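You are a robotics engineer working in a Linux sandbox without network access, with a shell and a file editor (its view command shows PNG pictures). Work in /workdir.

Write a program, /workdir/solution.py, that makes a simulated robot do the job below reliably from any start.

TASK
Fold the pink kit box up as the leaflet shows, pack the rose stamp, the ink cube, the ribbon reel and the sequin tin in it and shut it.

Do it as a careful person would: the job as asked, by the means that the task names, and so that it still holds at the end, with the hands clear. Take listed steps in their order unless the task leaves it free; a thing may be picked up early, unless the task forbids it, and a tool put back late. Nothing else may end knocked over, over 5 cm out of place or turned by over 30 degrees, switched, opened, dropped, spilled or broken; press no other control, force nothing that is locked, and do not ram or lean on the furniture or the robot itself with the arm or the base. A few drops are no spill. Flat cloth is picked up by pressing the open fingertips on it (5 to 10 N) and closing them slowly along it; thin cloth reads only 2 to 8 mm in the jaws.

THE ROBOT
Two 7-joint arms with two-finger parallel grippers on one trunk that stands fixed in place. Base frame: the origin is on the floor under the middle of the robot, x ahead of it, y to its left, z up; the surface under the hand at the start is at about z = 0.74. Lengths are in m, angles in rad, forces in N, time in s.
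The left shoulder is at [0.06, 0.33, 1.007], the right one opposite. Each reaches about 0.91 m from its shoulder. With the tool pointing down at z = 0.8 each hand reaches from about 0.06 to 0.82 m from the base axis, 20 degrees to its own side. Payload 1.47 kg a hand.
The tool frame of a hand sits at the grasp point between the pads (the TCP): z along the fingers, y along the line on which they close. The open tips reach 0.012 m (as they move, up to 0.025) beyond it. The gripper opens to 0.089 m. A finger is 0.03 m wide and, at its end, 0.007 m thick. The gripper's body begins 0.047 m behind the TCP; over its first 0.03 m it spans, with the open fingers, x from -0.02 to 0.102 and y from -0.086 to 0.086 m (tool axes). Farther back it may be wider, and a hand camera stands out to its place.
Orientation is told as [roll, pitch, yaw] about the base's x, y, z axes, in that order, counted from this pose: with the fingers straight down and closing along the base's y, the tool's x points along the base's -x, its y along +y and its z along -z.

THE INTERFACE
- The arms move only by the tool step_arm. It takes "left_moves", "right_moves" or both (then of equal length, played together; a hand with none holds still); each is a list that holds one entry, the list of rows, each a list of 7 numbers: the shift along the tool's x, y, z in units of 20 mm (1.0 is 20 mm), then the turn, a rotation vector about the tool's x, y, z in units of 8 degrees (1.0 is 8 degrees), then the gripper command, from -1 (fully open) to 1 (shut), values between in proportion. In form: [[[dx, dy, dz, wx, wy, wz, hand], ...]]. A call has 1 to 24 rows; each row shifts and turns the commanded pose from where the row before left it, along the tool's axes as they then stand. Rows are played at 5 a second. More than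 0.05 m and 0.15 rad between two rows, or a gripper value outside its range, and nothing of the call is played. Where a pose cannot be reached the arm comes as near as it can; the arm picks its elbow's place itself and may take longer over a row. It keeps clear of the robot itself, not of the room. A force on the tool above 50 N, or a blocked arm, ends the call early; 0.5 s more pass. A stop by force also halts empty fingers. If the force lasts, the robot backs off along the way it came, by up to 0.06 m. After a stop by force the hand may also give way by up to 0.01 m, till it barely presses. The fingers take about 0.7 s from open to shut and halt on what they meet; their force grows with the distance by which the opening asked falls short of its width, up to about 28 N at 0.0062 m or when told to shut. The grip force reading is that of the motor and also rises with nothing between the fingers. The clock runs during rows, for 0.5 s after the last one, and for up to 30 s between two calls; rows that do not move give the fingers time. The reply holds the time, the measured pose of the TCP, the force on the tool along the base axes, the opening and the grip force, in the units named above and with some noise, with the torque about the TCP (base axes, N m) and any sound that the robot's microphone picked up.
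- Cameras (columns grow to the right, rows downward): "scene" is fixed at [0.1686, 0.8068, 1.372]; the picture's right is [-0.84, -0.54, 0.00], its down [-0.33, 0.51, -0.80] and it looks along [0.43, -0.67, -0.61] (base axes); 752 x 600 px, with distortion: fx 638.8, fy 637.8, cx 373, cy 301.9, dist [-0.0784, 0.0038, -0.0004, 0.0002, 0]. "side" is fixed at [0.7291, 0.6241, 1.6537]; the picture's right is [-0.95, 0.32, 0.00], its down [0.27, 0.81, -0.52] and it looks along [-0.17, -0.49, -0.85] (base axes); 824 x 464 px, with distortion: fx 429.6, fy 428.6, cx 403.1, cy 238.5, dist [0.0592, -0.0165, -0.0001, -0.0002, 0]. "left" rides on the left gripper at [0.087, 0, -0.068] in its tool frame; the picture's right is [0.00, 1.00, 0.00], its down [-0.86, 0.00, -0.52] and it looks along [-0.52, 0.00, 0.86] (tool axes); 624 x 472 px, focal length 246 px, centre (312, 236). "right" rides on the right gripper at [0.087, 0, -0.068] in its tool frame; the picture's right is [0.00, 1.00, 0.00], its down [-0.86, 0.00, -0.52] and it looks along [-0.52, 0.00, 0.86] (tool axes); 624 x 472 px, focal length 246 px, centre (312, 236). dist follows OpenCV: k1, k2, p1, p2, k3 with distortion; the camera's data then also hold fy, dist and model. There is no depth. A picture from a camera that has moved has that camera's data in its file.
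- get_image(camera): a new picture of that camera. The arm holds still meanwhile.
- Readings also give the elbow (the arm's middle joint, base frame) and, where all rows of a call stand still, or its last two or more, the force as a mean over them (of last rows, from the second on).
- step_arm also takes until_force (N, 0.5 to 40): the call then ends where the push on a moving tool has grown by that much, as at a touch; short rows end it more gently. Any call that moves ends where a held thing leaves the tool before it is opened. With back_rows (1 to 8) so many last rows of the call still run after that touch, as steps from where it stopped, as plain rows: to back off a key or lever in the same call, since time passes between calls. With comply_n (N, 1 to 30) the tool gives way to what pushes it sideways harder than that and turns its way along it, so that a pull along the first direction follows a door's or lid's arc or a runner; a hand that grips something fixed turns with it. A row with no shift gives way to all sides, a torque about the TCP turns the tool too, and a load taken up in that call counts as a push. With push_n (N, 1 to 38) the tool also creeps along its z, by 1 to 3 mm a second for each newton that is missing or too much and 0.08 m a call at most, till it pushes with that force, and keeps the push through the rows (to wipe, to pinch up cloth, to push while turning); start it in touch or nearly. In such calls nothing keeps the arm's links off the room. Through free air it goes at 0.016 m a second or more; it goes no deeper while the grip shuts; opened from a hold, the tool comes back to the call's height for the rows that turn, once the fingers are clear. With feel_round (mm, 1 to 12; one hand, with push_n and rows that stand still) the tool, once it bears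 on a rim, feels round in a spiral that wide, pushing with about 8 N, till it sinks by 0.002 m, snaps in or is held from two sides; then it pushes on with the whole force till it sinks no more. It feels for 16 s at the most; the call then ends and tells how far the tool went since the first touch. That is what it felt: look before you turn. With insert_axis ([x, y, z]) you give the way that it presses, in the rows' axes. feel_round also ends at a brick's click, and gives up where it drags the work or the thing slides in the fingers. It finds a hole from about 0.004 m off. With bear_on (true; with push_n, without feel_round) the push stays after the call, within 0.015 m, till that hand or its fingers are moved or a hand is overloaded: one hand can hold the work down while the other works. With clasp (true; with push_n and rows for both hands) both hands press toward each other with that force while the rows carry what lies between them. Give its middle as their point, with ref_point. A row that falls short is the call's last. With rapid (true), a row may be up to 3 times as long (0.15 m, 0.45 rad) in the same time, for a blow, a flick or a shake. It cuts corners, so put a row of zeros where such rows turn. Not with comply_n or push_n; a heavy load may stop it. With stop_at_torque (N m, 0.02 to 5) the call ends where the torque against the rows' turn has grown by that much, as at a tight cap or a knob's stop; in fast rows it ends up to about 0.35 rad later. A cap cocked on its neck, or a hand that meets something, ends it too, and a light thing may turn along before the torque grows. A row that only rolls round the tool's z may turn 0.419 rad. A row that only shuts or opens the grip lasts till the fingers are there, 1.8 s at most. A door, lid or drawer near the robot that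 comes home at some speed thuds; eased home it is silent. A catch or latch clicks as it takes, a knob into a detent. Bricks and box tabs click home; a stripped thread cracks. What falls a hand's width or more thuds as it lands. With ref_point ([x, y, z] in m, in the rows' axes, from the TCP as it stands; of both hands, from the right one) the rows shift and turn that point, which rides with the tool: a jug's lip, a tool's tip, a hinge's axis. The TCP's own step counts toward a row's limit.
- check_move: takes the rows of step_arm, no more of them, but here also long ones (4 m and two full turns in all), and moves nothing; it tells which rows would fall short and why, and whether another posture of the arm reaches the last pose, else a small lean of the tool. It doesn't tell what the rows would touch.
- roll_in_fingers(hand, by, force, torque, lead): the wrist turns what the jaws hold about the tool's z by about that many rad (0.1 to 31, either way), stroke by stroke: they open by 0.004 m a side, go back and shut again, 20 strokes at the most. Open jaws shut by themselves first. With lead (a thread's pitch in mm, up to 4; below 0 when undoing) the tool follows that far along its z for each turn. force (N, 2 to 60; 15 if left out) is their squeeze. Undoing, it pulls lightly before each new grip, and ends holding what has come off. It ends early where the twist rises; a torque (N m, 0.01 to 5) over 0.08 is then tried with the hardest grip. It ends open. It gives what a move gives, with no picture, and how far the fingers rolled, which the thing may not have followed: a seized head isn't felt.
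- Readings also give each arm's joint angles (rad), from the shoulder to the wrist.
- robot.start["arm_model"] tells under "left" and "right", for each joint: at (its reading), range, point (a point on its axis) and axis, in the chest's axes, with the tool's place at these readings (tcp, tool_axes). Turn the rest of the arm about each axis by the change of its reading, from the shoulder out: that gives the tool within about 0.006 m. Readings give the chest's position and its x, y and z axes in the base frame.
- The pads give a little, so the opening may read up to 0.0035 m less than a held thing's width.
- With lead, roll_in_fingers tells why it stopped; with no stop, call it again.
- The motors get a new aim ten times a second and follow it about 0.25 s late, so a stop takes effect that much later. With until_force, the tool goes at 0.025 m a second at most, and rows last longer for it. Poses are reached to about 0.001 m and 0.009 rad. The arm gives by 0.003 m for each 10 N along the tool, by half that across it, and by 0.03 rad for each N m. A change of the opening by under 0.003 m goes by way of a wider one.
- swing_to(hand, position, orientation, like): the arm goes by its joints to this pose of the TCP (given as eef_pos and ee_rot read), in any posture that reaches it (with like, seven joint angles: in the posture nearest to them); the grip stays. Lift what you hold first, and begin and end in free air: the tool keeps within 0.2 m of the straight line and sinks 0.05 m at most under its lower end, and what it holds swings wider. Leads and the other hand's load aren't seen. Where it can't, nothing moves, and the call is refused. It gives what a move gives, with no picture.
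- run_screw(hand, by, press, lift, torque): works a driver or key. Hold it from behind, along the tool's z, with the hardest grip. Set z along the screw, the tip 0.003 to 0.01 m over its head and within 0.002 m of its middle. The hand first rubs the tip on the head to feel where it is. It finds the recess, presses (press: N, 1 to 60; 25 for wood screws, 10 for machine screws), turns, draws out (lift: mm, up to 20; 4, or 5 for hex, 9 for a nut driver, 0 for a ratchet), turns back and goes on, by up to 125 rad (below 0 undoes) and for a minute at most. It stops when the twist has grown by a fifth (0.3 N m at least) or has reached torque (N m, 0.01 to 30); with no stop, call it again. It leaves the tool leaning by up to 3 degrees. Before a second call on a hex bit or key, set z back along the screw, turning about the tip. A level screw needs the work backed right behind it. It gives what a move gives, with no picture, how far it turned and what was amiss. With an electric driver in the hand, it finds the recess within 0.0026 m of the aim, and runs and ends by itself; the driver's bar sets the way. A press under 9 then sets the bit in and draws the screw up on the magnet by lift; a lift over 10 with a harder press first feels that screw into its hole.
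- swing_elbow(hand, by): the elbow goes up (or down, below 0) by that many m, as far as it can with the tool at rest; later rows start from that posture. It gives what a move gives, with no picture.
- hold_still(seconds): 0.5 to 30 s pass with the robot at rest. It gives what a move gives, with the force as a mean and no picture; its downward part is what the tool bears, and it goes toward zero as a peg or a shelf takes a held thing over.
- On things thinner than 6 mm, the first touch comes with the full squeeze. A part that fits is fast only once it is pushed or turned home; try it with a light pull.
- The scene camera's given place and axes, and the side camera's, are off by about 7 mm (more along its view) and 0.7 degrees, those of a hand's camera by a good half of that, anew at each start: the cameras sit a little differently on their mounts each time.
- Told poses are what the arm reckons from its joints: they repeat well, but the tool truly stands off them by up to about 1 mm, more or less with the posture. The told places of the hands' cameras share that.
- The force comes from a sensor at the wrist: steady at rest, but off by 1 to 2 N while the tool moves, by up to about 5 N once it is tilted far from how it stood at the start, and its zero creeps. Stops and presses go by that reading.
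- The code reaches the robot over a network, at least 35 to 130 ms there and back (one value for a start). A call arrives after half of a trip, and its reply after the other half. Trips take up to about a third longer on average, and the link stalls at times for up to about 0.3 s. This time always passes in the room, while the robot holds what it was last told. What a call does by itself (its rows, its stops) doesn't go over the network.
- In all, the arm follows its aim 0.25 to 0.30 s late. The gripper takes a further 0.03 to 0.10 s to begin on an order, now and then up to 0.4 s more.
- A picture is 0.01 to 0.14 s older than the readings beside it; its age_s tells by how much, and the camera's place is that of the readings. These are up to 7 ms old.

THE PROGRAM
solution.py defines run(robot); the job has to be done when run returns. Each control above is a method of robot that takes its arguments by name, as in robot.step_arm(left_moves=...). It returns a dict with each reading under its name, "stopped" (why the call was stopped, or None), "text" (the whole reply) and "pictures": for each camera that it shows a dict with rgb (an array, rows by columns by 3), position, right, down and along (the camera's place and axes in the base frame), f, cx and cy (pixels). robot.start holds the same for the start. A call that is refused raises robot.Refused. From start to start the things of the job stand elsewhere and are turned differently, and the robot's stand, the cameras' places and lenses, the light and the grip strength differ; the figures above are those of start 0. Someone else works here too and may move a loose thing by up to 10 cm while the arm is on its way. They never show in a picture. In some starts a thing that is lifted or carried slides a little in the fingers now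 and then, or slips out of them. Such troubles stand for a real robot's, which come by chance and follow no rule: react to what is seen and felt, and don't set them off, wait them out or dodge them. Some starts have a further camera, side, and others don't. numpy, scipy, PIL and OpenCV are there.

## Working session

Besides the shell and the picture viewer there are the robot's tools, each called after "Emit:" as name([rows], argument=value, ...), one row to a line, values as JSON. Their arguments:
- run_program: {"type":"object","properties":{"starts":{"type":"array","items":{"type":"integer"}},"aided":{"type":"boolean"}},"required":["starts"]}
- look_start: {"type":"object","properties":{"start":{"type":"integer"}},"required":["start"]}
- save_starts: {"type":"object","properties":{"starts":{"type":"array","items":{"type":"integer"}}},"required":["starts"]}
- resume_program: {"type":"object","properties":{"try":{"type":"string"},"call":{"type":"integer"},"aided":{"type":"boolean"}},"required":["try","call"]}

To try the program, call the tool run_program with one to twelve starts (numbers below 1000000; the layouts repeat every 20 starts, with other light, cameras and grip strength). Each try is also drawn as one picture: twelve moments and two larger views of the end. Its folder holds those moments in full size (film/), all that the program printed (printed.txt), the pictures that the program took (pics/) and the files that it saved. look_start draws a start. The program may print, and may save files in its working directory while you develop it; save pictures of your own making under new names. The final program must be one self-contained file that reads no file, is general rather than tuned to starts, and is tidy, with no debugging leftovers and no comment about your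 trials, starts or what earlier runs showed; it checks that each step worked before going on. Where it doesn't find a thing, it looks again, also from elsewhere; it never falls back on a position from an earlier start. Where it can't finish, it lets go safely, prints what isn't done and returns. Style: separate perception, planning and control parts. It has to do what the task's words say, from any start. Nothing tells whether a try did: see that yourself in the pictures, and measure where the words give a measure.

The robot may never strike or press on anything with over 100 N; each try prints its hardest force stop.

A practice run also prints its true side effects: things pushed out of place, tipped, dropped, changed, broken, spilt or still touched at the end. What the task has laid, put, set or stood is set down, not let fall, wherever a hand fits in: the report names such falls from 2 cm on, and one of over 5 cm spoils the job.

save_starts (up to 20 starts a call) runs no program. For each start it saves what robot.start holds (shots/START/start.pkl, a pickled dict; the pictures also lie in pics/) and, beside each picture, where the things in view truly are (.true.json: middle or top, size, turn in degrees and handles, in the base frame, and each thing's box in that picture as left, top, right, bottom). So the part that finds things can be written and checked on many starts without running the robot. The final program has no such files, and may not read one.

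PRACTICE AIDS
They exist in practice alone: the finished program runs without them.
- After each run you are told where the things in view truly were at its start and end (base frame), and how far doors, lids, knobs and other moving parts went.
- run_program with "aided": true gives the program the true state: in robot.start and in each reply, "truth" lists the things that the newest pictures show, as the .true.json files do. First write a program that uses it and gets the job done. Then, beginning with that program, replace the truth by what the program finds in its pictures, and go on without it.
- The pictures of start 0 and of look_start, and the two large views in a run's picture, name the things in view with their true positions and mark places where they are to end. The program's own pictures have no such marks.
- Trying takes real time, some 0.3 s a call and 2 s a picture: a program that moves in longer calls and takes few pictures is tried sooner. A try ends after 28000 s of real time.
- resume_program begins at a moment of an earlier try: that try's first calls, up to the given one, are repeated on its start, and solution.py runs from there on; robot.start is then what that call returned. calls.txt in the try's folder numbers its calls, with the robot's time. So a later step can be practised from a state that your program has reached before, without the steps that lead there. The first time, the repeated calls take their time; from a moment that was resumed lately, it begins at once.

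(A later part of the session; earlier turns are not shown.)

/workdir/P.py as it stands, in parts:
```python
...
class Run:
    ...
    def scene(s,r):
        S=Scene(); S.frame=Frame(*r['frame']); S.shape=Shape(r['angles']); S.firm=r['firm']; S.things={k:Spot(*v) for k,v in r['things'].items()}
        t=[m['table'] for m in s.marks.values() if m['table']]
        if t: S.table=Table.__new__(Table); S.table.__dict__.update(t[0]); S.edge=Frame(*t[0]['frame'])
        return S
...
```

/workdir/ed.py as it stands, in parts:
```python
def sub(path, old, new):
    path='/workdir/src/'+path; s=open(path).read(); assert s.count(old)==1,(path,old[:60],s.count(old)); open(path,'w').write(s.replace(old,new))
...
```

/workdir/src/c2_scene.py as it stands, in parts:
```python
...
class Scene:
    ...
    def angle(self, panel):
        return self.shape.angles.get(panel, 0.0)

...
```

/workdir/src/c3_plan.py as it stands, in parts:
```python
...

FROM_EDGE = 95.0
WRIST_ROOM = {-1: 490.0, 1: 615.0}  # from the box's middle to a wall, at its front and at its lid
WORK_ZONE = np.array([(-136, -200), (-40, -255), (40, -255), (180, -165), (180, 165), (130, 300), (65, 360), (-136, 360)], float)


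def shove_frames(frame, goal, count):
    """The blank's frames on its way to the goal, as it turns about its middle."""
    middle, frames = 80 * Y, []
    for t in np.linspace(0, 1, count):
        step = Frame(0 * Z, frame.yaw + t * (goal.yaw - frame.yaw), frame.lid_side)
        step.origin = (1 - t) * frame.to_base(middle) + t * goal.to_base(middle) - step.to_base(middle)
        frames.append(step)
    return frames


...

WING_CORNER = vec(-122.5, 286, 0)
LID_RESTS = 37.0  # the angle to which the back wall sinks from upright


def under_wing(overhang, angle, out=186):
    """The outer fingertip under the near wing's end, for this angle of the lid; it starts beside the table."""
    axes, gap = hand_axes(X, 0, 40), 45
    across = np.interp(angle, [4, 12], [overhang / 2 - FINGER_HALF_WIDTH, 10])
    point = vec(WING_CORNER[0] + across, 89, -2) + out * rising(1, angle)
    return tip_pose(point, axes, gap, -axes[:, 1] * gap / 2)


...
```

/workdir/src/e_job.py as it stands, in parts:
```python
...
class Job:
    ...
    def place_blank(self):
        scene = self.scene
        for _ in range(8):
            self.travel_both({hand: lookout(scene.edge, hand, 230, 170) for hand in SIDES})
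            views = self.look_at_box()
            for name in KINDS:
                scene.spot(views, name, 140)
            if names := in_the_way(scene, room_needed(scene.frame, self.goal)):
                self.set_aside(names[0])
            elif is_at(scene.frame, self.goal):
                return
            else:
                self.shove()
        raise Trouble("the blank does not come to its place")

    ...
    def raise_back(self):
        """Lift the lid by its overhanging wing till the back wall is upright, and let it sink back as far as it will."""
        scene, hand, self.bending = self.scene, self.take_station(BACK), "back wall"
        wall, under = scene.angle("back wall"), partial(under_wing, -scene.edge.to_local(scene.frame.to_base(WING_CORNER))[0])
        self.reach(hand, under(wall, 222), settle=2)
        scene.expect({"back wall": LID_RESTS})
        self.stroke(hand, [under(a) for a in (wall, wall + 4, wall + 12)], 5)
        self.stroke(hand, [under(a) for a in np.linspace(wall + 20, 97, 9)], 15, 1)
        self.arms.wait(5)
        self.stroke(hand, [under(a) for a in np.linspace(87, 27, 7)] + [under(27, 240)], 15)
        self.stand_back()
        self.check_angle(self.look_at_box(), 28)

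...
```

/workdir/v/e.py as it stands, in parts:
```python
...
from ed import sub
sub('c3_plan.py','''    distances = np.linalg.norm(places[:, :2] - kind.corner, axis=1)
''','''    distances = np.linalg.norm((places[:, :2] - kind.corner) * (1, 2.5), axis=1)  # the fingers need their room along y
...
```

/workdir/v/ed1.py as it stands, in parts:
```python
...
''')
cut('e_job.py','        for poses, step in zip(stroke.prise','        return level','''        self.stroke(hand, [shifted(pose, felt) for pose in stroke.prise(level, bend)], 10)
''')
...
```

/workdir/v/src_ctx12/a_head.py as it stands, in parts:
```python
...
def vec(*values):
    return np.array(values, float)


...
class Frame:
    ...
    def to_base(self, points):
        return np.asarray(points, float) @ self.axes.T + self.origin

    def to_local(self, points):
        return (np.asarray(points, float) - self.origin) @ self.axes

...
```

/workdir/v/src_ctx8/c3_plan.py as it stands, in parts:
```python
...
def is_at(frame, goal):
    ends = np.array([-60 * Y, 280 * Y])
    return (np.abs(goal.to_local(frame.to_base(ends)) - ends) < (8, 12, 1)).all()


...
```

Emit:
resume_program(try="071_start102", call=265, aided=true)

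```text
start 102: the program ran to its end; ended at 1165 s after 348 calls; force stops 0; side effects: none; picture: runs/079_start102/film.png
truly, at the start (base frame, m): pink kit box middle [0.489, -0.114, 0.741], turned -11.0 degrees; rose stamp middle [0.367, -0.418, 0.751], turned -129.0 degrees; pink kit box inside top [0.489, -0.113, 0.743], turned -11.0 degrees; ink cube middle [0.622, 0.267, 0.75], turned -94.0 degrees; ribbon reel middle [0.7, -0.311, 0.75], turned 133.0 degrees; sequin tin middle [0.45, 0.303, 0.751], turned 160.0 degrees; pink kit box left lid wing middle [0.433, 0.128, 0.741], turned to 0.0 degrees (shut 90.0, open 0.0); pink kit box left back ear middle [0.402, 0.018, 0.741], turned to 0.0 degrees (shut 90.0, open 0.0); pink kit box left front ear middle [0.36, -0.207, 0.741], turned to -0.0 degrees (shut 90.0, open 0.0); pink kit box front wall middle [0.468, -0.227, 0.741], turned to -0.0 degrees (shut 90.0, open 0.0); pink kit box wall top middle [0.462, -0.256, 0.741], turned to -0.0 degrees (shut 90.0, open 0.0); pink kit box inner wall middle [0.457, -0.284, 0.741], turned to -0.0 degrees (shut 90.0, open 0.0); pink kit box lid middle [0.53, 0.106, 0.741], turned to 0.0 degrees (shut 90.0, open 0.0); pink kit box left side middle [0.381, -0.094, 0.741], turned to 0.0 degrees (shut 90.0, open 0.0); pink kit box back wall middle [0.51, -0.002, 0.741], turned to -0.0 degrees (shut 90.0, open 0.0); pink kit box lid flap middle [0.55, 0.209, 0.741], turned to 0.0 degrees (shut 90.0, open 0.0)
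truly, at the end (base frame, m): pink kit box middle [0.393, -0.084, 0.741], turned 0.0 degrees; rose stamp middle [0.417, -0.108, 0.754], turned -180.0 degrees; pink kit box inside top [0.393, -0.082, 0.743], turned 0.0 degrees; ink cube middle [0.352, -0.047, 0.753], turned 90.0 degrees; ribbon reel middle [0.354, -0.109, 0.753], turned 135.0 degrees; sequin tin middle [0.422, -0.048, 0.754], turned 71.0 degrees; pink kit box wall top middle [0.394, -0.17, 0.793], turned to 87.8 degrees (shut 90.0, open 0.0); pink kit box front wall middle [0.394, -0.173, 0.767], turned to 89.4 degrees (shut 90.0, open 0.0); pink kit box lid flap middle [0.394, -0.162, 0.772], turned to 88.0 degrees (shut 90.0, open 0.0); pink kit box inner wall middle [0.394, -0.166, 0.768], turned to 91.4 degrees (shut 90.0, open 0.0); pink kit box right front ear middle [0.449, -0.169, 0.767], turned to 89.6 degrees (shut 90.0, open 0.0); wild rose die middle [0.454, 0.493, 0.776], turned -65.0 degrees; heart die middle [0.529, 0.495, 0.776], turned -117.0 degrees; pink kit box lid middle [0.393, -0.077, 0.793], turned to 91.8 degrees (shut 90.0, open 0.0); tulip die middle [0.454, 0.565, 0.776], turned -65.0 degrees; pink kit box right lid wing middle [0.471, -0.08, 0.773], turned to 93.6 degrees (shut 90.0, open 0.0)
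truly, parts that move: pink kit box left lid wing turns from 90 (shut) to 0 (open) degrees: 0 at the start, -0.3 to 151.9 on the way, 90.8 at the end; pink kit box left back ear turns from 90 (shut) to 0 (open) degrees: 0 at the start, 0 to 90 on the way, 89.5 at the end; pink kit box left front ear turns from 90 (shut) to 0 (open) degrees: -0 at the start, -0 to 89.6 on the way, 89.6 at the end; pink kit box front wall turns from 90 (shut) to 0 (open) degrees: -0 at the start, -0 to 89.5 on the way, 89.4 at the end; pink kit box wall top turns from 90 (shut) to 0 (open) degrees: -0 at the start, -0 to 87.9 on the way, 87.8 at the end; pink kit box inner wall turns from 90 (shut) to 0 (open) degrees: -0 at the start, -0 to 91.4 on the way, 91.4 at the end; pink kit box lid turns from 90 (shut) to 0 (open) degrees: 0 at the start, -1.2 to 92 on the way, 91.8 at the end; pink kit box left side turns from 90 (shut) to 0 (open) degrees: 0 at the start, 0 to 89.3 on the way, 89.2 at the end
400 Could not pack the rose stamp: stopped in row 15 (right hand): the held thing left the tool; the commanded pose is now the measured one
488 Could not pack the ribbon reel: stopped in row 17 (right hand): the held thing left the tool; the commanded pose is now the measured one
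613 DONE t 1165
```

```bash
cd /workdir && sed -n '/^STEP 11/,/^STEP 15/p' runs/079_start102/log.txt | grep -E "take_station |FIT|lift|\[|b39|MEAS|PRINT" | cut -c1-130; ./lg 079 19
```

```text
FIT 307 392.1,-78.4,1.4 q1.00 err -1.9,2.6,0.4 
 308 fold/take_station r -25.6,174.7,79.0 g88.8/0 F0.2,-0.5,0.1  
 309 fold/take_station r -25.4,175.1,11.5 g88.8/0 F0.1,-0.3,-0.1 b394,-68,1 tilt30 BW=31
 310 take_station/bear_down r -25.8,175.1,8.0 g89.0/1 F1.0,3.1,21.1 b393,-67,1 tilt31 
FIT 315 393.1,-79.6,1.3 q0.99 err 0.1,-12.6,0.3 
 316 reach/travel l 86.4,232.0,8.9 g88.8/0 F-0.1,-0.6,0.0 b394,-67,1 tilt31 
 319 fold/get_under l 65.6,233.2,30.5 g89.0/1 F10.4,1.2,2.2 b394,-67,2 tilt31 RW=41
FIT 327 393.7,-79.0,1.9 q0.97 err -0.3,-12.0,-0.1 
MEASURE 327 far wing 92.0 true 93.7
 328 take_station/lift r -25.4,176.2,22.9 g88.8/0 F-0.0,-0.1,0.0 b394,-69,2 tilt29 
 329 fold/take_station r 4.7,174.0,11.7 g49.5/0 F-0.3,-0.1,0.0 b394,-70,1 tilt28 
 330 take_station/bear_down r 4.1,173.9,8.2 g51.3/3 F0.8,3.9,16.5 b394,-69,1 tilt30 
FIT 335 392.8,-80.5,0.8 q1.00 err -1.2,-11.5,-0.2 
 337 fold l -70.5,277.3,16.6 g88.8/0 F-8.2,-1.2,-2.1 b393,-68,0 tilt30 LW=26
FIT 343 392.3,-80.2,-0.1 q1.00 err -0.7,-12.2,-0.1 
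MEASURE 343 near wing 92.0 true 90.9
 344 take_station/lift r -0.5,176.4,19.5 g49.5/0 F-0.0,0.2,-0.1 b393,-75,0 tilt21 
  [344] stopped in row 7 (right hand): the held thing left the tool; the commanded pose is now the measured one
 345 take_station/lift r 0.6,174.9,30.1 g49.5/0 F0.0,-0.1,-0.1 b393,-79,0 tilt13 
 346 fold/take_station r 0.4,186.8,11.9 g59.7/0 F0.3,0.0,-0.3 b393,-71,0 tilt27 
 347 take_station/bear_down r -0.5,186.8,8.9 g62.1/6 F0.8,3.9,18.6 b393,-69,0 tilt30 
 351 reach/travel l -15.1,333.0,111.7 g88.5/0 F0.0,-0.4,-0.2 b394,-69,0 tilt30 
FIT 354 392.1,-80.0,-0.1 q0.98 err -1.9,-11.0,-0.1 
 358 fold/get_under l -0.4,292.9,29.8 g89.0/2 F-2.4,14.6,8.2 b394,-71,0 tilt30 FL=40
FIT 365 395.7,-81.8,0.8 q0.32* err 1.7,-10.8,0.8 
MEASURE 365 flap 58.0 true 54.4
FIT 368 392.2,-80.8,0.0 q0.32* err -1.8,-9.8,0.0 
 372 release/lift r 2.5,189.2,40.9 g63.3/0 F0.5,0.9,1.5 b394,-70,0 tilt29 
  [372] stopped in row 8 (right hand): the held thing left the tool; the commanded pose is now the measured one
 373 release/lift r -1.7,184.8,95.0 g60.0/0 F0.3,0.0,-0.5 b393,-69,0 tilt29 
 377 travel_both/travel r 4.3,-239.1,229.7 g88.5/0 F-0.2,-0.2,-0.5 b393,-70,0 tilt29 
 378 rock_back l 1.2,262.8,155.2 g2.7/20 F0.2,-0.2,0.3 b393,-79,0 BW=38
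FIT 386 392.5,-77.0,0.0 q1.00 err -0.5,2.0,0.0 
STEP 19 see all four things in the box call 563 t 1045
 572 SWING right 65.8,-323.9,1305.1 off 0.3,0.0,0.5
F574 q1.00 err 0.9,-0.7,0.5 
SPOT 574 rose stamp 416.7,-105.0 err -0.3,-2.0 0
SPOT 574 ink cube 352.7,-42.6 err 1.7,0.4 -0
SPOT 574 ribbon reel 352.7,-105.1 err -0.3,-0.1 0
SPOT 574 sequin tin 422.1,-44.4 err 1.1,-0.4 0
STEP 20 shut the lid call 574 t 1067
F582 q0.99 err 0.2,1.0,0.3 
 583 shut r 0.0,-103.8,30.4 g0.0/17 F0.2,-0.2,-0.6 b392,-79,0 
 584 shut l 0.9,232.1,139.4 g0.0/19 F-1.0,-0.2,-0.4  
 585 shut l 0.2,113.1,188.3 g0.0/18 F-0.7,0.1,-0.4 b392,-80,0 LID=5
 586 shut l 0.3,62.7,79.6 g88.8/0 F-0.5,0.1,0.9 b393,-80,0 BW=90 LID=52 LBE=90 RBE=90
 587 shut l -0.4,49.4,64.0 g88.8/1 F-1.7,2.0,1.8 b392,-80,0 LID=67
 588 shut r 0.3,-139.1,81.9 g0.0/18 F0.1,0.5,-0.3 b393,-81,0 
 589 shut r -0.3,-77.8,59.2 g0.0/17 F-0.0,-1.5,-0.4  FL=115
 590 shut l 0.6,46.8,61.9 g89.0/1 F-2.3,2.9,7.9 r -0.0,-81.0,58.7 g0.0/17 F0.1,-3.7,-0.5  LID=70 FL=118
 591 shut l 0.5,46.8,54.9 g89.0/1 F-0.7,1.9,3.8 r -0.0,-91.8,59.5 g0.0/17 F-0.7,-1.9,-0.3 b393,-82,0 BW=88 LID=80 FL=103
 592 shut r -0.3,-114.5,97.2 g0.0/17 F-0.3,0.4,0.0 b393,-83,0 FL=93
 593 shut l 0.5,46.6,47.5 g88.8/0 F-1.2,0.4,1.9  LID=91 FL=89
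 594 shut r -0.3,-80.3,61.4 g0.0/17 F-0.4,0.4,-0.1  
 595 bear_down r 0.1,-80.3,54.9 g0.0/17 F1.0,1.1,6.7  
 596 bear_down r 0.2,-80.3,54.8 g0.0/17 F-2.2,-0.6,10.5  LID=92
 597 bear_down r 0.2,-80.2,54.8 g0.0/17 F0.1,0.6,9.6  
 598 shut l 0.1,43.5,45.5 g88.8/0 F-1.2,2.6,1.1  
 600 shut l -0.1,54.1,56.4 g88.8/0 F-0.8,-0.6,0.2 b393,-84,0 
MEASURE 610 lidgap 5 true 91.8 88.0
PRINT 613 DONE t 1165
```

```bash
cd /workdir && cat > v/e13.py <<'E'
from ed import *
sub('c3_plan.py','\nWING_CORNER = vec(-122.5, 286, 0)\nLID_RESTS','\nLID_RESTS')
sub('c3_plan.py','FROM_EDGE = 95.0\n','FROM_EDGE = 95.0\nWING_CORNER = vec(-122.5, 286, 0)\n')
sub('c3_plan.py','def shove_frames(','''def overhang(scene):
    """How far the lid's near wing stands out over the table's edge."""
    return -scene.edge.to_local(scene.frame.to_base(WING_CORNER))[0]


def shove_frames(''')
sub('c3_plan.py','def under_wing(overhang, angle, out=186):','def under_wing(scene, angle, out=186):')
sub('c3_plan.py','[overhang / 2 - FINGER','[overhang(scene) / 2 - FINGER')
sub('e_job.py','elif is_at(scene.frame, self.goal):','elif is_at(scene.frame, self.goal) and overhang(scene) > 22:')
sub('e_job.py','''scene.angle("back wall"), partial(under_wing, -scene.edge.to_local(scene.frame.to_base(WING_CORNER))[0])''','''max(0, scene.angle("back wall") - 6), partial(under_wing, scene)''')
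E
./py v/e13.py; ./py mk.py; cp -r src v/src_ctx13a; cat v/elb.py v/ends.py
```

```text
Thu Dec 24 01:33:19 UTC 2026
1878 lines
import sys,glob,re,numpy as np
for d in sorted(glob.glob(f'/workdir/runs/{sys.argv[1]}*')):
    steps=[(int(l.split()[1]),int(l.split()[-3])) for l in open(d+'/log.txt') if l.startswith('STEP')]
    o={}
    for l in open(d+'/elbow.txt'):
        w=l.split(); n=int(w[0]); el=[np.array(w[i+1].split(','),float) for i in range(len(w)) if w[i]=='el']
        s=max(i for i,c in steps if c<n); a=o.setdefault(s,[0,0]); a[0]=max(a[0],el[0][1]); a[1]=min(a[1],el[1][1])
    print(d.split('/')[-1],' '.join(f'{s}:{a[0]:.0f}/{a[1]:.0f}' for s,a in o.items()))
import glob,cv2,numpy as np,sys
T=[]
for d in sorted(glob.glob(f'/workdir/runs/{sys.argv[1]}*')):
    im=cv2.imread(sorted(glob.glob(d+'/film/*.png'))[-1]); im=cv2.resize(im,(376,300),interpolation=cv2.INTER_AREA)
    p=sorted(glob.glob(d+'/pics/*.png'),key=lambda p:int(p.split('/')[-1].split('_')[0]))[-1]
    h=cv2.resize(cv2.imread(p),(376,284),interpolation=cv2.INTER_AREA)
    cv2.putText(im,d[-3:],(5,22),0,0.8,(0,255,255),2); T.append(np.vstack([im,h]))
cv2.imwrite('/workdir/v/a.png',np.vstack([np.hstack(T[:5]),np.hstack(T[5:10])]))
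```

Emit:
run_program(starts=[200,217,214,204,218,129,111,215], aided=true)

```text
start 200: the program ran to its end; ended at 1041 s after 620 calls; force stops 0; side effects: none; picture: runs/080_start200/film.png
truly, at the start (base frame, m): pink kit box middle [0.524, 0.054, 0.741], turned -1.0 degrees; rose stamp middle [0.633, -0.256, 0.751], turned -27.0 degrees; pink kit box inside top [0.524, 0.055, 0.743], turned -1.0 degrees; ink cube middle [0.712, 0.473, 0.75], turned -23.0 degrees; ribbon reel middle [0.706, -0.349, 0.75], turned 157.0 degrees; sequin tin middle [0.699, 0.368, 0.751], turned -4.0 degrees; pink kit box lid middle [0.527, 0.278, 0.741], turned to 0.0 degrees (shut 90.0, open 0.0); pink kit box back wall middle [0.526, 0.168, 0.741], turned to -0.0 degrees (shut 90.0, open 0.0); pink kit box left lid wing middle [0.428, 0.283, 0.741], turned to 0.0 degrees (shut 90.0, open 0.0); pink kit box right lid wing middle [0.627, 0.28, 0.741], turned to 0.0 degrees (shut 90.0, open 0.0); pink kit box left back ear middle [0.416, 0.17, 0.741], turned to 0.0 degrees (shut 90.0, open 0.0); pink kit box right back ear middle [0.635, 0.166, 0.741], turned to 0.0 degrees (shut 90.0, open 0.0); pink kit box lid flap middle [0.529, 0.383, 0.741], turned to 0.0 degrees (shut 90.0, open 0.0); pink kit box inner wall middle [0.521, -0.118, 0.741], turned to -0.0 degrees (shut 90.0, open 0.0); pink kit box left front ear middle [0.412, -0.059, 0.741], turned to -0.0 degrees (shut 90.0, open 0.0); pink kit box wall top middle [0.521, -0.09, 0.741], turned to -0.0 degrees (shut 90.0, open 0.0)
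truly, at the end (base frame, m): pink kit box middle [0.498, -0.01, 0.741], turned 0.0 degrees; rose stamp middle [0.531, -0.039, 0.754], turned 0.0 degrees; pink kit box inside top [0.498, -0.008, 0.743], turned 0.0 degrees; ink cube middle [0.461, 0.027, 0.753], turned -90.0 degrees; ribbon reel middle [0.462, -0.036, 0.753], turned 157.0 degrees; sequin tin middle [0.529, 0.023, 0.754], turned -99.0 degrees; pink kit box wall top middle [0.499, -0.096, 0.793], turned to 84.0 degrees (shut 90.0, open 0.0); pink kit box front wall middle [0.499, -0.099, 0.767], turned to 89.5 degrees (shut 90.0, open 0.0); pink kit box inner wall middle [0.499, -0.092, 0.768], turned to 95.3 degrees (shut 90.0, open 0.0); pink kit box lid flap middle [0.499, -0.088, 0.772], turned to 88.3 degrees (shut 90.0, open 0.0); pink kit box left front ear middle [0.444, -0.096, 0.767], turned to 89.6 degrees (shut 90.0, open 0.0); pink kit box right front ear middle [0.554, -0.095, 0.767], turned to 89.6 degrees (shut 90.0, open 0.0); pink kit box back wall middle [0.498, 0.08, 0.767], turned to 88.3 degrees (shut 90.0, open 0.0); pink kit box right back ear middle [0.554, 0.077, 0.767], turned to 89.5 degrees (shut 90.0, open 0.0); pink kit box left back ear middle [0.442, 0.076, 0.767], turned to 89.5 degrees (shut 90.0, open 0.0); pink kit box lid middle [0.498, -0.003, 0.793], turned to 91.4 degrees (shut 90.0, open 0.0)
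truly, parts that move: pink kit box lid turns from 90 (shut) to 0 (open) degrees: 0 at the start, -1.1 to 91.4 on the way, 91.4 at the end; pink kit box back wall turns from 90 (shut) to 0 (open) degrees: -0 at the start, -0.1 to 90.5 on the way, 88.3 at the end; pink kit box left lid wing turns from 90 (shut) to 0 (open) degrees: 0 at the start, 0 to 156.5 on the way, 93.6 at the end; pink kit box right lid wing turns from 90 (shut) to 0 (open) degrees: 0 at the start, 0 to 156.3 on the way, 93.5 at the end; pink kit box left back ear turns from 90 (shut) to 0 (open) degrees: 0 at the start, -27.4 to 157.9 on the way, 89.5 at the end; pink kit box right back ear turns from 90 (shut) to 0 (open) degrees: 0 at the start, -25.6 to 158.1 on the way, 89.5 at the end; pink kit box lid flap turns from 90 (shut) to 0 (open) degrees: 0 at the start, 0 to 116.9 on the way, 88.3 at the end; pink kit box inner wall turns from 90 (shut) to 0 (open) degrees: -0 at the start, -0 to 100.7 on the way, 95.3 at the end
620 DONE t 1041

start 217: the program ran to its end; ended at 999 s after 539 calls; force stops 0; side effects: none; picture: runs/080_start217/film.png
truly, at the start (base frame, m): pink kit box middle [0.567, -0.015, 0.741], turned -174.0 degrees; rose stamp middle [0.541, -0.428, 0.751], turned 18.0 degrees; pink kit box inside top [0.568, -0.017, 0.743], turned -174.0 degrees; ink cube middle [0.54, 0.239, 0.75], turned 62.0 degrees; ribbon reel middle [0.455, -0.435, 0.75], turned -65.0 degrees; sequin tin middle [0.557, 0.35, 0.751], turned -29.0 degrees; pink kit box right lid wing middle [0.492, -0.252, 0.741], turned to 0.0 degrees (shut 90.0, open 0.0); pink kit box right back ear middle [0.47, -0.14, 0.741], turned to 0.0 degrees (shut 90.0, open 0.0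); pink kit box right front ear middle [0.447, 0.088, 0.741], turned to -0.0 degrees (shut 90.0, open 0.0); pink kit box right side middle [0.458, -0.026, 0.741], turned to 0.0 degrees (shut 90.0, open 0.0); pink kit box lid middle [0.591, -0.238, 0.741], turned to 0.0 degrees (shut 90.0, open 0.0); pink kit box wall top middle [0.553, 0.128, 0.741], turned to -0.0 degrees (shut 90.0, open 0.0); pink kit box front wall middle [0.556, 0.099, 0.741], turned to -0.0 degrees (shut 90.0, open 0.0); pink kit box inner wall middle [0.55, 0.156, 0.741], turned to 0.0 degrees (shut 90.0, open 0.0); pink kit box back wall middle [0.579, -0.129, 0.741], turned to -0.0 degrees (shut 90.0, open 0.0); pink kit box lid flap middle [0.601, -0.342, 0.741], turned to 0.0 degrees (shut 90.0, open 0.0)
truly, at the end (base frame, m): pink kit box middle [0.448, 0.011, 0.741], turned 178.0 degrees; rose stamp middle [0.482, 0.038, 0.754], turned -2.0 degrees; pink kit box inside top [0.448, 0.009, 0.743], turned 178.0 degrees; ink cube middle [0.405, -0.025, 0.753], turned 88.0 degrees; ribbon reel middle [0.409, 0.036, 0.753], turned -67.0 degrees; sequin tin middle [0.483, -0.023, 0.754], turned -30.0 degrees; pink kit box wall top middle [0.45, 0.097, 0.793], turned to 86.3 degrees (shut 90.0, open 0.0); pink kit box front wall middle [0.45, 0.1, 0.767], turned to 89.4 degrees (shut 90.0, open 0.0); wild rose die middle [0.504, 0.543, 0.776], turned -65.0 degrees; pink kit box lid flap middle [0.45, 0.089, 0.772], turned to 89.0 degrees (shut 90.0, open 0.0); pink kit box inner wall middle [0.45, 0.093, 0.768], turned to 92.9 degrees (shut 90.0, open 0.0); pink kit box right front ear middle [0.395, 0.098, 0.767], turned to 89.6 degrees (shut 90.0, open 0.0); pink kit box left front ear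 middle [0.505, 0.095, 0.767], turned to 89.6 degrees (shut 90.0, open 0.0); pink kit box back wall middle [0.445, -0.079, 0.767], turned to 89.0 degrees (shut 90.0, open 0.0); pink kit box left back ear middle [0.501, -0.077, 0.767], turned to 89.5 degrees (shut 90.0, open 0.0); heart die middle [0.579, 0.545, 0.776], turned -117.0 degrees
truly, parts that move: pink kit box right lid wing turns from 90 (shut) to 0 (open) degrees: 0 at the start, -0.2 to 152.2 on the way, 91 at the end; pink kit box right back ear turns from 90 (shut) to 0 (open) degrees: 0 at the start, -24.6 to 160.1 on the way, 89.5 at the end; pink kit box right front ear turns from 90 (shut) to 0 (open) degrees: -0 at the start, -24.6 to 158.8 on the way, 89.6 at the end; pink kit box right side turns from 90 (shut) to 0 (open) degrees: 0 at the start, 0 to 145 on the way, 89.2 at the end; pink kit box lid turns from 90 (shut) to 0 (open) degrees: 0 at the start, -1.1 to 90.8 on the way, 90.8 at the end; pink kit box wall top turns from 90 (shut) to 0 (open) degrees: -0 at the start, -0.8 to 97.2 on the way, 86.3 at the end; pink kit box front wall turns from 90 (shut) to 0 (open) degrees: -0 at the start, -0.1 to 91.3 on the way, 89.4 at the end; pink kit box inner wall turns from 90 (shut) to 0 (open) degrees: 0 at the start, 0 to 100.8 on the way, 92.9 at the end
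539 DONE t 999

start 214: the program ran to its end; ended at 1210 s after 780 calls; force stops 0; side effects: none; picture: runs/080_start214/film.png
truly, at the start (base frame, m): pink kit box middle [0.579, 0.024, 0.741], turned -20.0 degrees; rose stamp middle [0.666, -0.245, 0.751], turned 63.0 degrees; pink kit box inside top [0.58, 0.026, 0.743], turned -20.0 degrees; ink cube middle [0.687, 0.43, 0.75], turned -151.0 degrees; ribbon reel middle [0.505, -0.288, 0.75], turned 51.0 degrees; sequin tin middle [0.504, 0.466, 0.751], turned -116.0 degrees; pink kit box left back ear middle [0.516, 0.169, 0.741], turned to 0.0 degrees (shut 90.0, open 0.0); pink kit box left lid wing middle [0.564, 0.272, 0.741], turned to 0.0 degrees (shut 90.0, open 0.0); pink kit box left side middle [0.476, 0.062, 0.741], turned to 0.0 degrees (shut 90.0, open 0.0); pink kit box back wall middle [0.619, 0.132, 0.741], turned to -0.0 degrees (shut 90.0, open 0.0); pink kit box lid middle [0.657, 0.235, 0.741], turned to 0.0 degrees (shut 90.0, open 0.0); pink kit box left front ear middle [0.437, -0.046, 0.741], turned to -0.0 degrees (shut 90.0, open 0.0); pink kit box lid flap middle [0.693, 0.333, 0.741], turned to 0.0 degrees (shut 90.0, open 0.0); pink kit box inner wall middle [0.52, -0.137, 0.741], turned to -0.0 degrees (shut 90.0, open 0.0); pink kit box wall top middle [0.53, -0.111, 0.741], turned to -0.0 degrees (shut 90.0, open 0.0); pink kit box front wall middle [0.54, -0.084, 0.741], turned to -0.0 degrees (shut 90.0, open 0.0)
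truly, at the end (base frame, m): pink kit box middle [0.497, -0.006, 0.741], turned 0.0 degrees; rose stamp middle [0.531, -0.036, 0.754], turned 0.0 degrees; pink kit box inside top [0.497, -0.005, 0.743], turned 0.0 degrees; ink cube middle [0.461, 0.031, 0.753], turned 180.0 degrees; ribbon reel middle [0.458, -0.033, 0.753], turned 50.0 degrees; sequin tin middle [0.529, 0.031, 0.754], turned -117.0 degrees; pink kit box wall top middle [0.497, -0.092, 0.793], turned to 85.0 degrees (shut 90.0, open 0.0); pink kit box front wall middle [0.497, -0.096, 0.767], turned to 89.5 degrees (shut 90.0, open 0.0); pink kit box inner wall middle [0.497, -0.089, 0.768], turned to 94.2 degrees (shut 90.0, open 0.0); pink kit box lid flap middle [0.497, -0.085, 0.771], turned to 88.9 degrees (shut 90.0, open 0.0); pink kit box right front ear middle [0.552, -0.093, 0.767], turned to 89.6 degrees (shut 90.0, open 0.0); pink kit box left front ear middle [0.442, -0.092, 0.767], turned to 89.6 degrees (shut 90.0, open 0.0); pink kit box back wall middle [0.497, 0.083, 0.767], turned to 89.0 degrees (shut 90.0, open 0.0); pink kit box right back ear middle [0.553, 0.079, 0.767], turned to 89.5 degrees (shut 90.0, open 0.0); pink kit box left back ear middle [0.441, 0.08, 0.767], turned to 89.5 degrees (shut 90.0, open 0.0); pink kit box lid middle [0.497, -0.001, 0.792], turned to 91.1 degrees (shut 90.0, open 0.0)
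truly, parts that move: pink kit box left back ear turns from 90 (shut) to 0 (open) degrees: 0 at the start, -25.7 to 159.4 on the way, 89.5 at the end; pink kit box left lid wing turns from 90 (shut) to 0 (open) degrees: 0 at the start, 0 to 159.3 on the way, 95.4 at the end; pink kit box left side turns from 90 (shut) to 0 (open) degrees: 0 at the start, 0 to 145.4 on the way, 89.2 at the end; pink kit box back wall turns from 90 (shut) to 0 (open) degrees: -0 at the start, -0.1 to 90.5 on the way, 89 at the end; pink kit box lid turns from 90 (shut) to 0 (open) degrees: 0 at the start, -1.1 to 91.1 on the way, 91.1 at the end; pink kit box left front ear turns from 90 (shut) to 0 (open) degrees: -0 at the start, -25.7 to 159.8 on the way, 89.6 at the end; pink kit box lid flap turns from 90 (shut) to 0 (open) degrees: 0 at the start, 0 to 117.3 on the way, 88.9 at the end; pink kit box inner wall turns from 90 (shut) to 0 (open) degrees: -0 at the start, -0 to 100.9 on the way, 94.2 at the end
780 DONE t 1210

start 204: the program ran to its end; ended at 1182 s after 741 calls; force stops 0; side effects: none; picture: runs/080_start204/film.png
truly, at the start (base frame, m): pink kit box middle [0.485, 0.034, 0.741], turned -11.0 degrees; rose stamp middle [0.511, -0.24, 0.751], turned -14.0 degrees; pink kit box inside top [0.486, 0.036, 0.743], turned -11.0 degrees; ink cube middle [0.436, 0.46, 0.75], turned 132.0 degrees; ribbon reel middle [0.581, -0.342, 0.75], turned -125.0 degrees; sequin tin middle [0.359, 0.307, 0.751], turned -141.0 degrees; pink kit box lid flap middle [0.549, 0.357, 0.741], turned to 0.0 degrees (shut 90.0, open 0.0); pink kit box lid middle [0.529, 0.254, 0.741], turned to 0.0 degrees (shut 90.0, open 0.0); pink kit box right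 lid wing middle [0.627, 0.238, 0.741], turned to 0.0 degrees (shut 90.0, open 0.0); pink kit box left lid wing middle [0.432, 0.277, 0.741], turned to 0.0 degrees (shut 90.0, open 0.0); pink kit box inner wall middle [0.452, -0.135, 0.741], turned to -0.0 degrees (shut 90.0, open 0.0); pink kit box wall top middle [0.458, -0.107, 0.741], turned to -0.0 degrees (shut 90.0, open 0.0); pink kit box front wall middle [0.463, -0.079, 0.741], turned to -0.0 degrees (shut 90.0, open 0.0); pink kit box back wall middle [0.508, 0.147, 0.741], turned to -0.0 degrees (shut 90.0, open 0.0); pink kit box left front ear middle [0.356, -0.058, 0.741], turned to -0.0 degrees (shut 90.0, open 0.0); pink kit box right back ear middle [0.615, 0.125, 0.741], turned to 0.0 degrees (shut 90.0, open 0.0)
truly, at the end (base frame, m): pink kit box middle [0.398, -0.015, 0.741], turned 0.0 degrees; rose stamp middle [0.431, -0.043, 0.754], turned 0.0 degrees; ink cube middle [0.36, 0.023, 0.753], turned 90.0 degrees; ribbon reel middle [0.36, -0.037, 0.753], turned -125.0 degrees; sequin tin middle [0.429, 0.022, 0.754], turned 116.0 degrees; pink kit box wall top middle [0.398, -0.101, 0.793], turned to 87.5 degrees (shut 90.0, open 0.0); pink kit box front wall middle [0.397, -0.104, 0.767], turned to 89.4 degrees (shut 90.0, open 0.0); pink kit box lid flap middle [0.398, -0.093, 0.772], turned to 89.2 degrees (shut 90.0, open 0.0); pink kit box inner wall middle [0.398, -0.097, 0.768], turned to 91.7 degrees (shut 90.0, open 0.0); pink kit box right front ear middle [0.453, -0.101, 0.767], turned to 89.6 degrees (shut 90.0, open 0.0); pink kit box back wall middle [0.399, 0.075, 0.767], turned to 89.0 degrees (shut 90.0, open 0.0); pink kit box left back ear middle [0.343, 0.072, 0.767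], turned to 89.5 degrees (shut 90.0, open 0.0); pink kit box right back ear middle [0.454, 0.071, 0.767], turned to 89.5 degrees (shut 90.0, open 0.0); pink kit box lid middle [0.398, -0.009, 0.793], turned to 90.8 degrees (shut 90.0, open 0.0); pink kit box right lid wing middle [0.476, -0.013, 0.773], turned to 93.6 degrees (shut 90.0, open 0.0); pink kit box left lid wing middle [0.319, -0.012, 0.773], turned to 92.5 degrees (shut 90.0, open 0.0)
truly, parts that move: pink kit box lid flap turns from 90 (shut) to 0 (open) degrees: 0 at the start, 0 to 119.5 on the way, 89.2 at the end; pink kit box lid turns from 90 (shut) to 0 (open) degrees: 0 at the start, -0.5 to 90.8 on the way, 90.8 at the end; pink kit box right lid wing turns from 90 (shut) to 0 (open) degrees: 0 at the start, 0 to 156.5 on the way, 93.6 at the end; pink kit box left lid wing turns from 90 (shut) to 0 (open) degrees: 0 at the start, 0 to 154.6 on the way, 92.5 at the end; pink kit box inner wall turns from 90 (shut) to 0 (open) degrees: -0 at the start, -0 to 109 on the way, 91.7 at the end; pink kit box wall top turns from 90 (shut) to 0 (open) degrees: -0 at the start, -0.8 to 97.3 on the way, 87.5 at the end; pink kit box front wall turns from 90 (shut) to 0 (open) degrees: -0 at the start, -0.1 to 90.8 on the way, 89.4 at the end; pink kit box back wall turns from 90 (shut) to 0 (open) degrees: -0 at the start, -0.1 to 90.5 on the way, 89 at the end
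609 Could not pack the sequin tin: stopped in row 9 (left hand): the held thing left the tool; the commanded pose is now the measured one
741 DONE t 1182

start 218: the program ran to its end; ended at 1049 s after 603 calls; force stops 0; side effects: none; picture: runs/080_start218/film.png
truly, at the start (base frame, m): pink kit box middle [0.65, -0.005, 0.741], turned 23.0 degrees; rose stamp middle [0.516, -0.282, 0.751], turned 89.0 degrees; pink kit box inside top [0.649, -0.004, 0.743], turned 23.0 degrees; ink cube middle [0.536, 0.461, 0.75], turned 1.0 degrees; ribbon reel middle [0.665, -0.284, 0.75], turned 167.0 degrees; sequin tin middle [0.647, 0.465, 0.751], turned 98.0 degrees; pink kit box left lid wing middle [0.47, 0.166, 0.741], turned to 0.0 degrees (shut 90.0, open 0.0); pink kit box lid flap middle [0.522, 0.298, 0.741], turned to 0.0 degrees (shut 90.0, open 0.0); pink kit box lid middle [0.563, 0.201, 0.741], turned to 0.0 degrees (shut 90.0, open 0.0); pink kit box left back ear middle [0.504, 0.057, 0.741], turned to 0.0 degrees (shut 90.0, open 0.0); pink kit box left front ear middle [0.594, -0.154, 0.741], turned to -0.0 degrees (shut 90.0, open 0.0); pink kit box left side middle [0.549, -0.048, 0.741], turned to 0.0 degrees (shut 90.0, open 0.0); pink kit box back wall middle [0.605, 0.1, 0.741], turned to -0.0 degrees (shut 90.0, open 0.0); pink kit box right lid wing middle [0.653, 0.243, 0.741], turned to 0.0 degrees (shut 90.0, open 0.0); pink kit box front wall middle [0.694, -0.111, 0.741], turned to -0.0 degrees (shut 90.0, open 0.0); pink kit box wall top middle [0.706, -0.138, 0.741], turned to -0.0 degrees (shut 90.0, open 0.0)
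truly, at the end (base frame, m): pink kit box middle [0.543, -0.013, 0.741], turned 1.0 degrees; rose stamp middle [0.578, -0.041, 0.754], turned 1.0 degrees; pink kit box inside top [0.543, -0.011, 0.743], turned 1.0 degrees; ink cube middle [0.5, 0.022, 0.753], turned 1.0 degrees; sequin tin middle [0.573, 0.021, 0.754], turned 9.0 degrees; pink kit box wall top middle [0.545, -0.099, 0.793], turned to 87.2 degrees (shut 90.0, open 0.0); pink kit box front wall middle [0.545, -0.102, 0.767], turned to 89.4 degrees (shut 90.0, open 0.0); pink kit box inner wall middle [0.545, -0.095, 0.768], turned to 91.9 degrees (shut 90.0, open 0.0); pink kit box lid flap middle [0.545, -0.091, 0.772], turned to 87.8 degrees (shut 90.0, open 0.0); pink kit box right front ear middle [0.6, -0.098, 0.767], turned to 89.6 degrees (shut 90.0, open 0.0); pink kit box back wall middle [0.541, 0.077, 0.767], turned to 87.9 degrees (shut 90.0, open 0.0); pink kit box right back ear middle [0.597, 0.074, 0.767], turned to 89.5 degrees (shut 90.0, open 0.0); pink kit box left back ear middle [0.486, 0.072, 0.767], turned to 89.5 degrees (shut 90.0, open 0.0); pink kit box lid middle [0.543, -0.006, 0.793], turned to 91.9 degrees (shut 90.0, open 0.0); pink kit box left lid wing middle [0.465, -0.011, 0.773], turned to 93.6 degrees (shut 90.0, open 0.0); pink kit box right lid wing middle [0.622, -0.008, 0.773], turned to 92.6 degrees (shut 90.0, open 0.0)
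truly, parts that move: pink kit box left lid wing turns from 90 (shut) to 0 (open) degrees: 0 at the start, 0 to 156.5 on the way, 93.6 at the end; pink kit box lid flap turns from 90 (shut) to 0 (open) degrees: 0 at the start, 0 to 117.9 on the way, 87.8 at the end; pink kit box lid turns from 90 (shut) to 0 (open) degrees: 0 at the start, -1 to 91.9 on the way, 91.9 at the end; pink kit box left back ear turns from 90 (shut) to 0 (open) degrees: 0 at the start, -27.9 to 159.7 on the way, 89.5 at the end; pink kit box left front ear turns from 90 (shut) to 0 (open) degrees: -0 at the start, -27.9 to 157.4 on the way, 89.6 at the end; pink kit box left side turns from 90 (shut) to 0 (open) degrees: 0 at the start, 0 to 146.7 on the way, 89.2 at the end; pink kit box back wall turns from 90 (shut) to 0 (open) degrees: -0 at the start, -0.2 to 90.5 on the way, 87.9 at the end; pink kit box right lid wing turns from 90 (shut) to 0 (open) degrees: 0 at the start, 0 to 154.9 on the way, 92.6 at the end
603 DONE t 1049

start 129: the program ran to its end; ended at 1078 s after 624 calls; force stops 0; side effects: none; picture: runs/080_start129/film.png
truly, at the start (base frame, m): pink kit box middle [0.509, 0.027, 0.741], turned -7.0 degrees; rose stamp middle [0.813, -0.184, 0.751], turned 125.0 degrees; pink kit box inside top [0.509, 0.029, 0.743], turned -7.0 degrees; ink cube middle [0.491, 0.424, 0.75], turned 20.0 degrees; ribbon reel middle [0.661, -0.372, 0.75], turned -18.0 degrees; sequin tin middle [0.56, 0.439, 0.751], turned -154.0 degrees; pink kit box inner wall middle [0.488, -0.144, 0.741], turned to -0.0 degrees (shut 90.0, open 0.0); pink kit box wall top middle [0.492, -0.116, 0.741], turned to -0.0 degrees (shut 90.0, open 0.0); pink kit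 box left lid wing middle [0.438, 0.265, 0.741], turned to 0.0 degrees (shut 90.0, open 0.0); pink kit box front wall middle [0.495, -0.087, 0.741], turned to -0.0 degrees (shut 90.0, open 0.0); pink kit box left front ear middle [0.386, -0.074, 0.741], turned to -0.0 degrees (shut 90.0, open 0.0); pink kit box lid middle [0.537, 0.25, 0.741], turned to 0.0 degrees (shut 90.0, open 0.0); pink kit box lid flap middle [0.55, 0.354, 0.741], turned to 0.0 degrees (shut 90.0, open 0.0); pink kit box left back ear middle [0.415, 0.154, 0.741], turned to 0.0 degrees (shut 90.0, open 0.0); pink kit box back wall middle [0.523, 0.141, 0.741], turned to -0.0 degrees (shut 90.0, open 0.0); pink kit box right front ear middle [0.604, -0.101, 0.741], turned to -0.0 degrees (shut 90.0, open 0.0)
truly, at the end (base frame, m): pink kit box middle [0.497, -0.012, 0.741], turned 0.0 degrees; rose stamp middle [0.525, -0.039, 0.754], turned 179.0 degrees; pink kit box inside top [0.497, -0.01, 0.743], turned 0.0 degrees; ink cube middle [0.459, 0.024, 0.753], turned 0.0 degrees; ribbon reel middle [0.459, -0.038, 0.753], turned -18.0 degrees; sequin tin middle [0.532, 0.022, 0.754], turned -154.0 degrees; pink kit box wall top middle [0.496, -0.098, 0.793], turned to 85.5 degrees (shut 90.0, open 0.0); pink kit box front wall middle [0.496, -0.101, 0.767], turned to 89.5 degrees (shut 90.0, open 0.0); pink kit box inner wall middle [0.496, -0.094, 0.768], turned to 93.7 degrees (shut 90.0, open 0.0); pink kit box lid flap middle [0.496, -0.09, 0.772], turned to 88.8 degrees (shut 90.0, open 0.0); pink kit box right front ear middle [0.552, -0.097, 0.767], turned to 89.6 degrees (shut 90.0, open 0.0); pink kit box left front ear middle [0.441, -0.097, 0.767], turned to 89.6 degrees (shut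 90.0, open 0.0); pink kit box back wall middle [0.497, 0.078, 0.767], turned to 88.7 degrees (shut 90.0, open 0.0); pink kit box right back ear middle [0.552, 0.074, 0.767], turned to 89.5 degrees (shut 90.0, open 0.0); pink kit box left back ear middle [0.441, 0.074, 0.767], turned to 89.5 degrees (shut 90.0, open 0.0); pink kit box lid middle [0.497, -0.005, 0.793], turned to 91.1 degrees (shut 90.0, open 0.0)
truly, parts that move: pink kit box inner wall turns from 90 (shut) to 0 (open) degrees: -0 at the start, -0 to 100.4 on the way, 93.7 at the end; pink kit box wall top turns from 90 (shut) to 0 (open) degrees: -0 at the start, -0.9 to 97 on the way, 85.5 at the end; pink kit box left lid wing turns from 90 (shut) to 0 (open) degrees: 0 at the start, 0 to 157.5 on the way, 94.2 at the end; pink kit box front wall turns from 90 (shut) to 0 (open) degrees: -0 at the start, -0.1 to 90.9 on the way, 89.5 at the end; pink kit box left front ear turns from 90 (shut) to 0 (open) degrees: -0 at the start, -27.9 to 159.2 on the way, 89.6 at the end; pink kit box lid turns from 90 (shut) to 0 (open) degrees: 0 at the start, -1.3 to 91.2 on the way, 91.1 at the end; pink kit box lid flap turns from 90 (shut) to 0 (open) degrees: 0 at the start, 0 to 116.9 on the way, 88.8 at the end; pink kit box left back ear turns from 90 (shut) to 0 (open) degrees: 0 at the start, -27.8 to 158.3 on the way, 89.5 at the end
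624 DONE t 1078

start 111: the program ran to its end; ended at 990 s after 542 calls; force stops 0; side effects: none; picture: runs/080_start111/film.png
truly, at the start (base frame, m): pink kit box middle [0.512, -0.18, 0.741], turned 4.0 degrees; rose stamp middle [0.444, -0.434, 0.751], turned 93.0 degrees; pink kit box inside top [0.512, -0.178, 0.743], turned 4.0 degrees; ink cube middle [0.375, 0.199, 0.75], turned 161.0 degrees; ribbon reel middle [0.722, -0.356, 0.75], turned -134.0 degrees; sequin tin middle [0.491, 0.354, 0.751], turned -32.0 degrees; pink kit box left lid wing middle [0.398, 0.041, 0.741], turned to 0.0 degrees (shut 90.0, open 0.0); pink kit box left front ear middle [0.41, -0.302, 0.741], turned to -0.0 degrees (shut 90.0, open 0.0); pink kit box left side middle [0.403, -0.187, 0.741], turned to 0.0 degrees (shut 90.0, open 0.0); pink kit box lid middle [0.498, 0.044, 0.741], turned to 0.0 degrees (shut 90.0, open 0.0); pink kit box lid flap middle [0.491, 0.148, 0.741], turned to 0.0 degrees (shut 90.0, open 0.0); pink kit box left back ear middle [0.395, -0.073, 0.741], turned to 0.0 degrees (shut 90.0, open 0.0); pink kit box front wall middle [0.52, -0.295, 0.741], turned to -0.0 degrees (shut 90.0, open 0.0); pink kit box wall top middle [0.521, -0.323, 0.741], turned to -0.0 degrees (shut 90.0, open 0.0); pink kit box inner wall middle [0.523, -0.352, 0.741], turned to -0.0 degrees (shut 90.0, open 0.0); pink kit box back wall middle [0.505, -0.066, 0.741], turned to -0.0 degrees (shut 90.0, open 0.0)
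truly, at the end (base frame, m): pink kit box middle [0.396, -0.078, 0.741], turned 1.0 degrees; rose stamp middle [0.43, -0.108, 0.754], turned -179.0 degrees; pink kit box inside top [0.396, -0.076, 0.743], turned 1.0 degrees; ink cube middle [0.352, -0.04, 0.753], turned -178.0 degrees; ribbon reel middle [0.358, -0.103, 0.753], turned -133.0 degrees; sequin tin middle [0.43, -0.045, 0.754], turned -30.0 degrees; pink kit box wall top middle [0.398, -0.164, 0.793], turned to 87.2 degrees (shut 90.0, open 0.0); pink kit box front wall middle [0.398, -0.167, 0.767], turned to 89.4 degrees (shut 90.0, open 0.0); pink kit box lid flap middle [0.397, -0.156, 0.772], turned to 88.9 degrees (shut 90.0, open 0.0); pink kit box inner wall middle [0.398, -0.16, 0.768], turned to 92.0 degrees (shut 90.0, open 0.0); pink kit box left front ear middle [0.343, -0.165, 0.767], turned to 89.6 degrees (shut 90.0, open 0.0); pink kit box right front ear middle [0.453, -0.163, 0.767], turned to 89.6 degrees (shut 90.0, open 0.0); wild rose die middle [0.454, 0.493, 0.776], turned -65.0 degrees; heart die middle [0.529, 0.495, 0.776], turned -117.0 degrees; pink kit box lid middle [0.396, -0.072, 0.793], turned to 91.0 degrees (shut 90.0, open 0.0); pink kit box left lid wing middle [0.318, -0.077, 0.773], turned to 94.0 degrees (shut 90.0, open 0.0)
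truly, parts that move: pink kit box left lid wing turns from 90 (shut) to 0 (open) degrees: 0 at the start, -0.3 to 157 on the way, 94 at the end; pink kit box left front ear turns from 90 (shut) to 0 (open) degrees: -0 at the start, -27.9 to 158.9 on the way, 89.6 at the end; pink kit box left side turns from 90 (shut) to 0 (open) degrees: 0 at the start, 0 to 146.8 on the way, 89.2 at the end; pink kit box lid turns from 90 (shut) to 0 (open) degrees: 0 at the start, -1.1 to 91 on the way, 91 at the end; pink kit box lid flap turns from 90 (shut) to 0 (open) degrees: 0 at the start, 0 to 118.3 on the way, 88.9 at the end; pink kit box left back ear turns from 90 (shut) to 0 (open) degrees: 0 at the start, -27.9 to 159.1 on the way, 89.5 at the end; pink kit box front wall turns from 90 (shut) to 0 (open) degrees: -0 at the start, -0.1 to 90.9 on the way, 89.4 at the end; pink kit box wall top turns from 90 (shut) to 0 (open) degrees: -0 at the start, -0.8 to 97.1 on the way, 87.2 at the end
542 DONE t 990

start 215: the program ran to its end; ended at 1108 s after 656 calls; force stops 0; side effects: none; picture: runs/080_start215/film.png
truly, at the start (base frame, m): pink kit box middle [0.497, 0.007, 0.741], turned -17.0 degrees; rose stamp middle [0.668, -0.41, 0.751], turned 106.0 degrees; pink kit box inside top [0.498, 0.008, 0.743], turned -17.0 degrees; ink cube middle [0.62, 0.405, 0.75], turned -169.0 degrees; ribbon reel middle [0.455, -0.281, 0.75], turned 141.0 degrees; sequin tin middle [0.562, 0.425, 0.751], turned 178.0 degrees; pink kit box inner wall middle [0.448, -0.158, 0.741], turned to -0.0 degrees (shut 90.0, open 0.0); pink kit box left back ear middle [0.425, 0.148, 0.741], turned to 0.0 degrees (shut 90.0, open 0.0); pink kit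 box wall top middle [0.456, -0.131, 0.741], turned to -0.0 degrees (shut 90.0, open 0.0); pink kit box front wall middle [0.465, -0.103, 0.741], turned to -0.0 degrees (shut 90.0, open 0.0); pink kit box left lid wing middle [0.467, 0.253, 0.741], turned to 0.0 degrees (shut 90.0, open 0.0); pink kit box back wall middle [0.53, 0.117, 0.741], turned to -0.0 degrees (shut 90.0, open 0.0); pink kit box left front ear middle [0.36, -0.072, 0.741], turned to -0.0 degrees (shut 90.0, open 0.0); pink kit box left side middle [0.392, 0.038, 0.741], turned to 0.0 degrees (shut 90.0, open 0.0); pink kit box lid middle [0.561, 0.222, 0.741], turned to 0.0 degrees (shut 90.0, open 0.0); pink kit box right front ear middle [0.57, -0.135, 0.741], turned to -0.0 degrees (shut 90.0, open 0.0)
truly, at the end (base frame, m): pink kit box middle [0.445, -0.009, 0.741], turned 0.0 degrees; rose stamp middle [0.478, -0.039, 0.754], turned 180.0 degrees; ink cube middle [0.402, 0.03, 0.753], turned 179.0 degrees; ribbon reel middle [0.406, -0.036, 0.753], turned 136.0 degrees; sequin tin middle [0.478, 0.022, 0.754], turned 176.0 degrees; pink kit box wall top middle [0.445, -0.095, 0.793], turned to 85.9 degrees (shut 90.0, open 0.0); pink kit box front wall middle [0.445, -0.099, 0.767], turned to 89.5 degrees (shut 90.0, open 0.0); pink kit box inner wall middle [0.445, -0.092, 0.768], turned to 93.3 degrees (shut 90.0, open 0.0); pink kit box lid flap middle [0.445, -0.088, 0.772], turned to 89.1 degrees (shut 90.0, open 0.0); pink kit box right front ear middle [0.5, -0.096, 0.767], turned to 89.6 degrees (shut 90.0, open 0.0); pink kit box back wall middle [0.446, 0.08, 0.767], turned to 88.9 degrees (shut 90.0, open 0.0); pink kit box right back ear middle [0.502, 0.076, 0.767],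 turned to 89.5 degrees (shut 90.0, open 0.0); pink kit box left back ear middle [0.39, 0.077, 0.767], turned to 89.5 degrees (shut 90.0, open 0.0); pink kit box lid middle [0.445, -0.004, 0.793], turned to 90.9 degrees (shut 90.0, open 0.0); pink kit box right lid wing middle [0.524, -0.007, 0.773], turned to 93.8 degrees (shut 90.0, open 0.0); pink kit box left lid wing middle [0.366, -0.007, 0.773], turned to 91.7 degrees (shut 90.0, open 0.0)
truly, parts that move: pink kit box inner wall turns from 90 (shut) to 0 (open) degrees: -0 at the start, -0 to 100.9 on the way, 93.3 at the end; pink kit box left back ear turns from 90 (shut) to 0 (open) degrees: 0 at the start, -27.9 to 160.3 on the way, 89.5 at the end; pink kit box wall top turns from 90 (shut) to 0 (open) degrees: -0 at the start, -0.8 to 97.4 on the way, 85.9 at the end; pink kit box front wall turns from 90 (shut) to 0 (open) degrees: -0 at the start, -0.1 to 91.1 on the way, 89.5 at the end; pink kit box left lid wing turns from 90 (shut) to 0 (open) degrees: 0 at the start, 0 to 153.3 on the way, 91.7 at the end; pink kit box back wall turns from 90 (shut) to 0 (open) degrees: -0 at the start, -0.1 to 90.5 on the way, 88.9 at the end; pink kit box left front ear turns from 90 (shut) to 0 (open) degrees: -0 at the start, -27.9 to 158.2 on the way, 89.6 at the end; pink kit box left side turns from 90 (shut) to 0 (open) degrees: 0 at the start, 0 to 146.7 on the way, 89.2 at the end
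656 DONE t 1108
```

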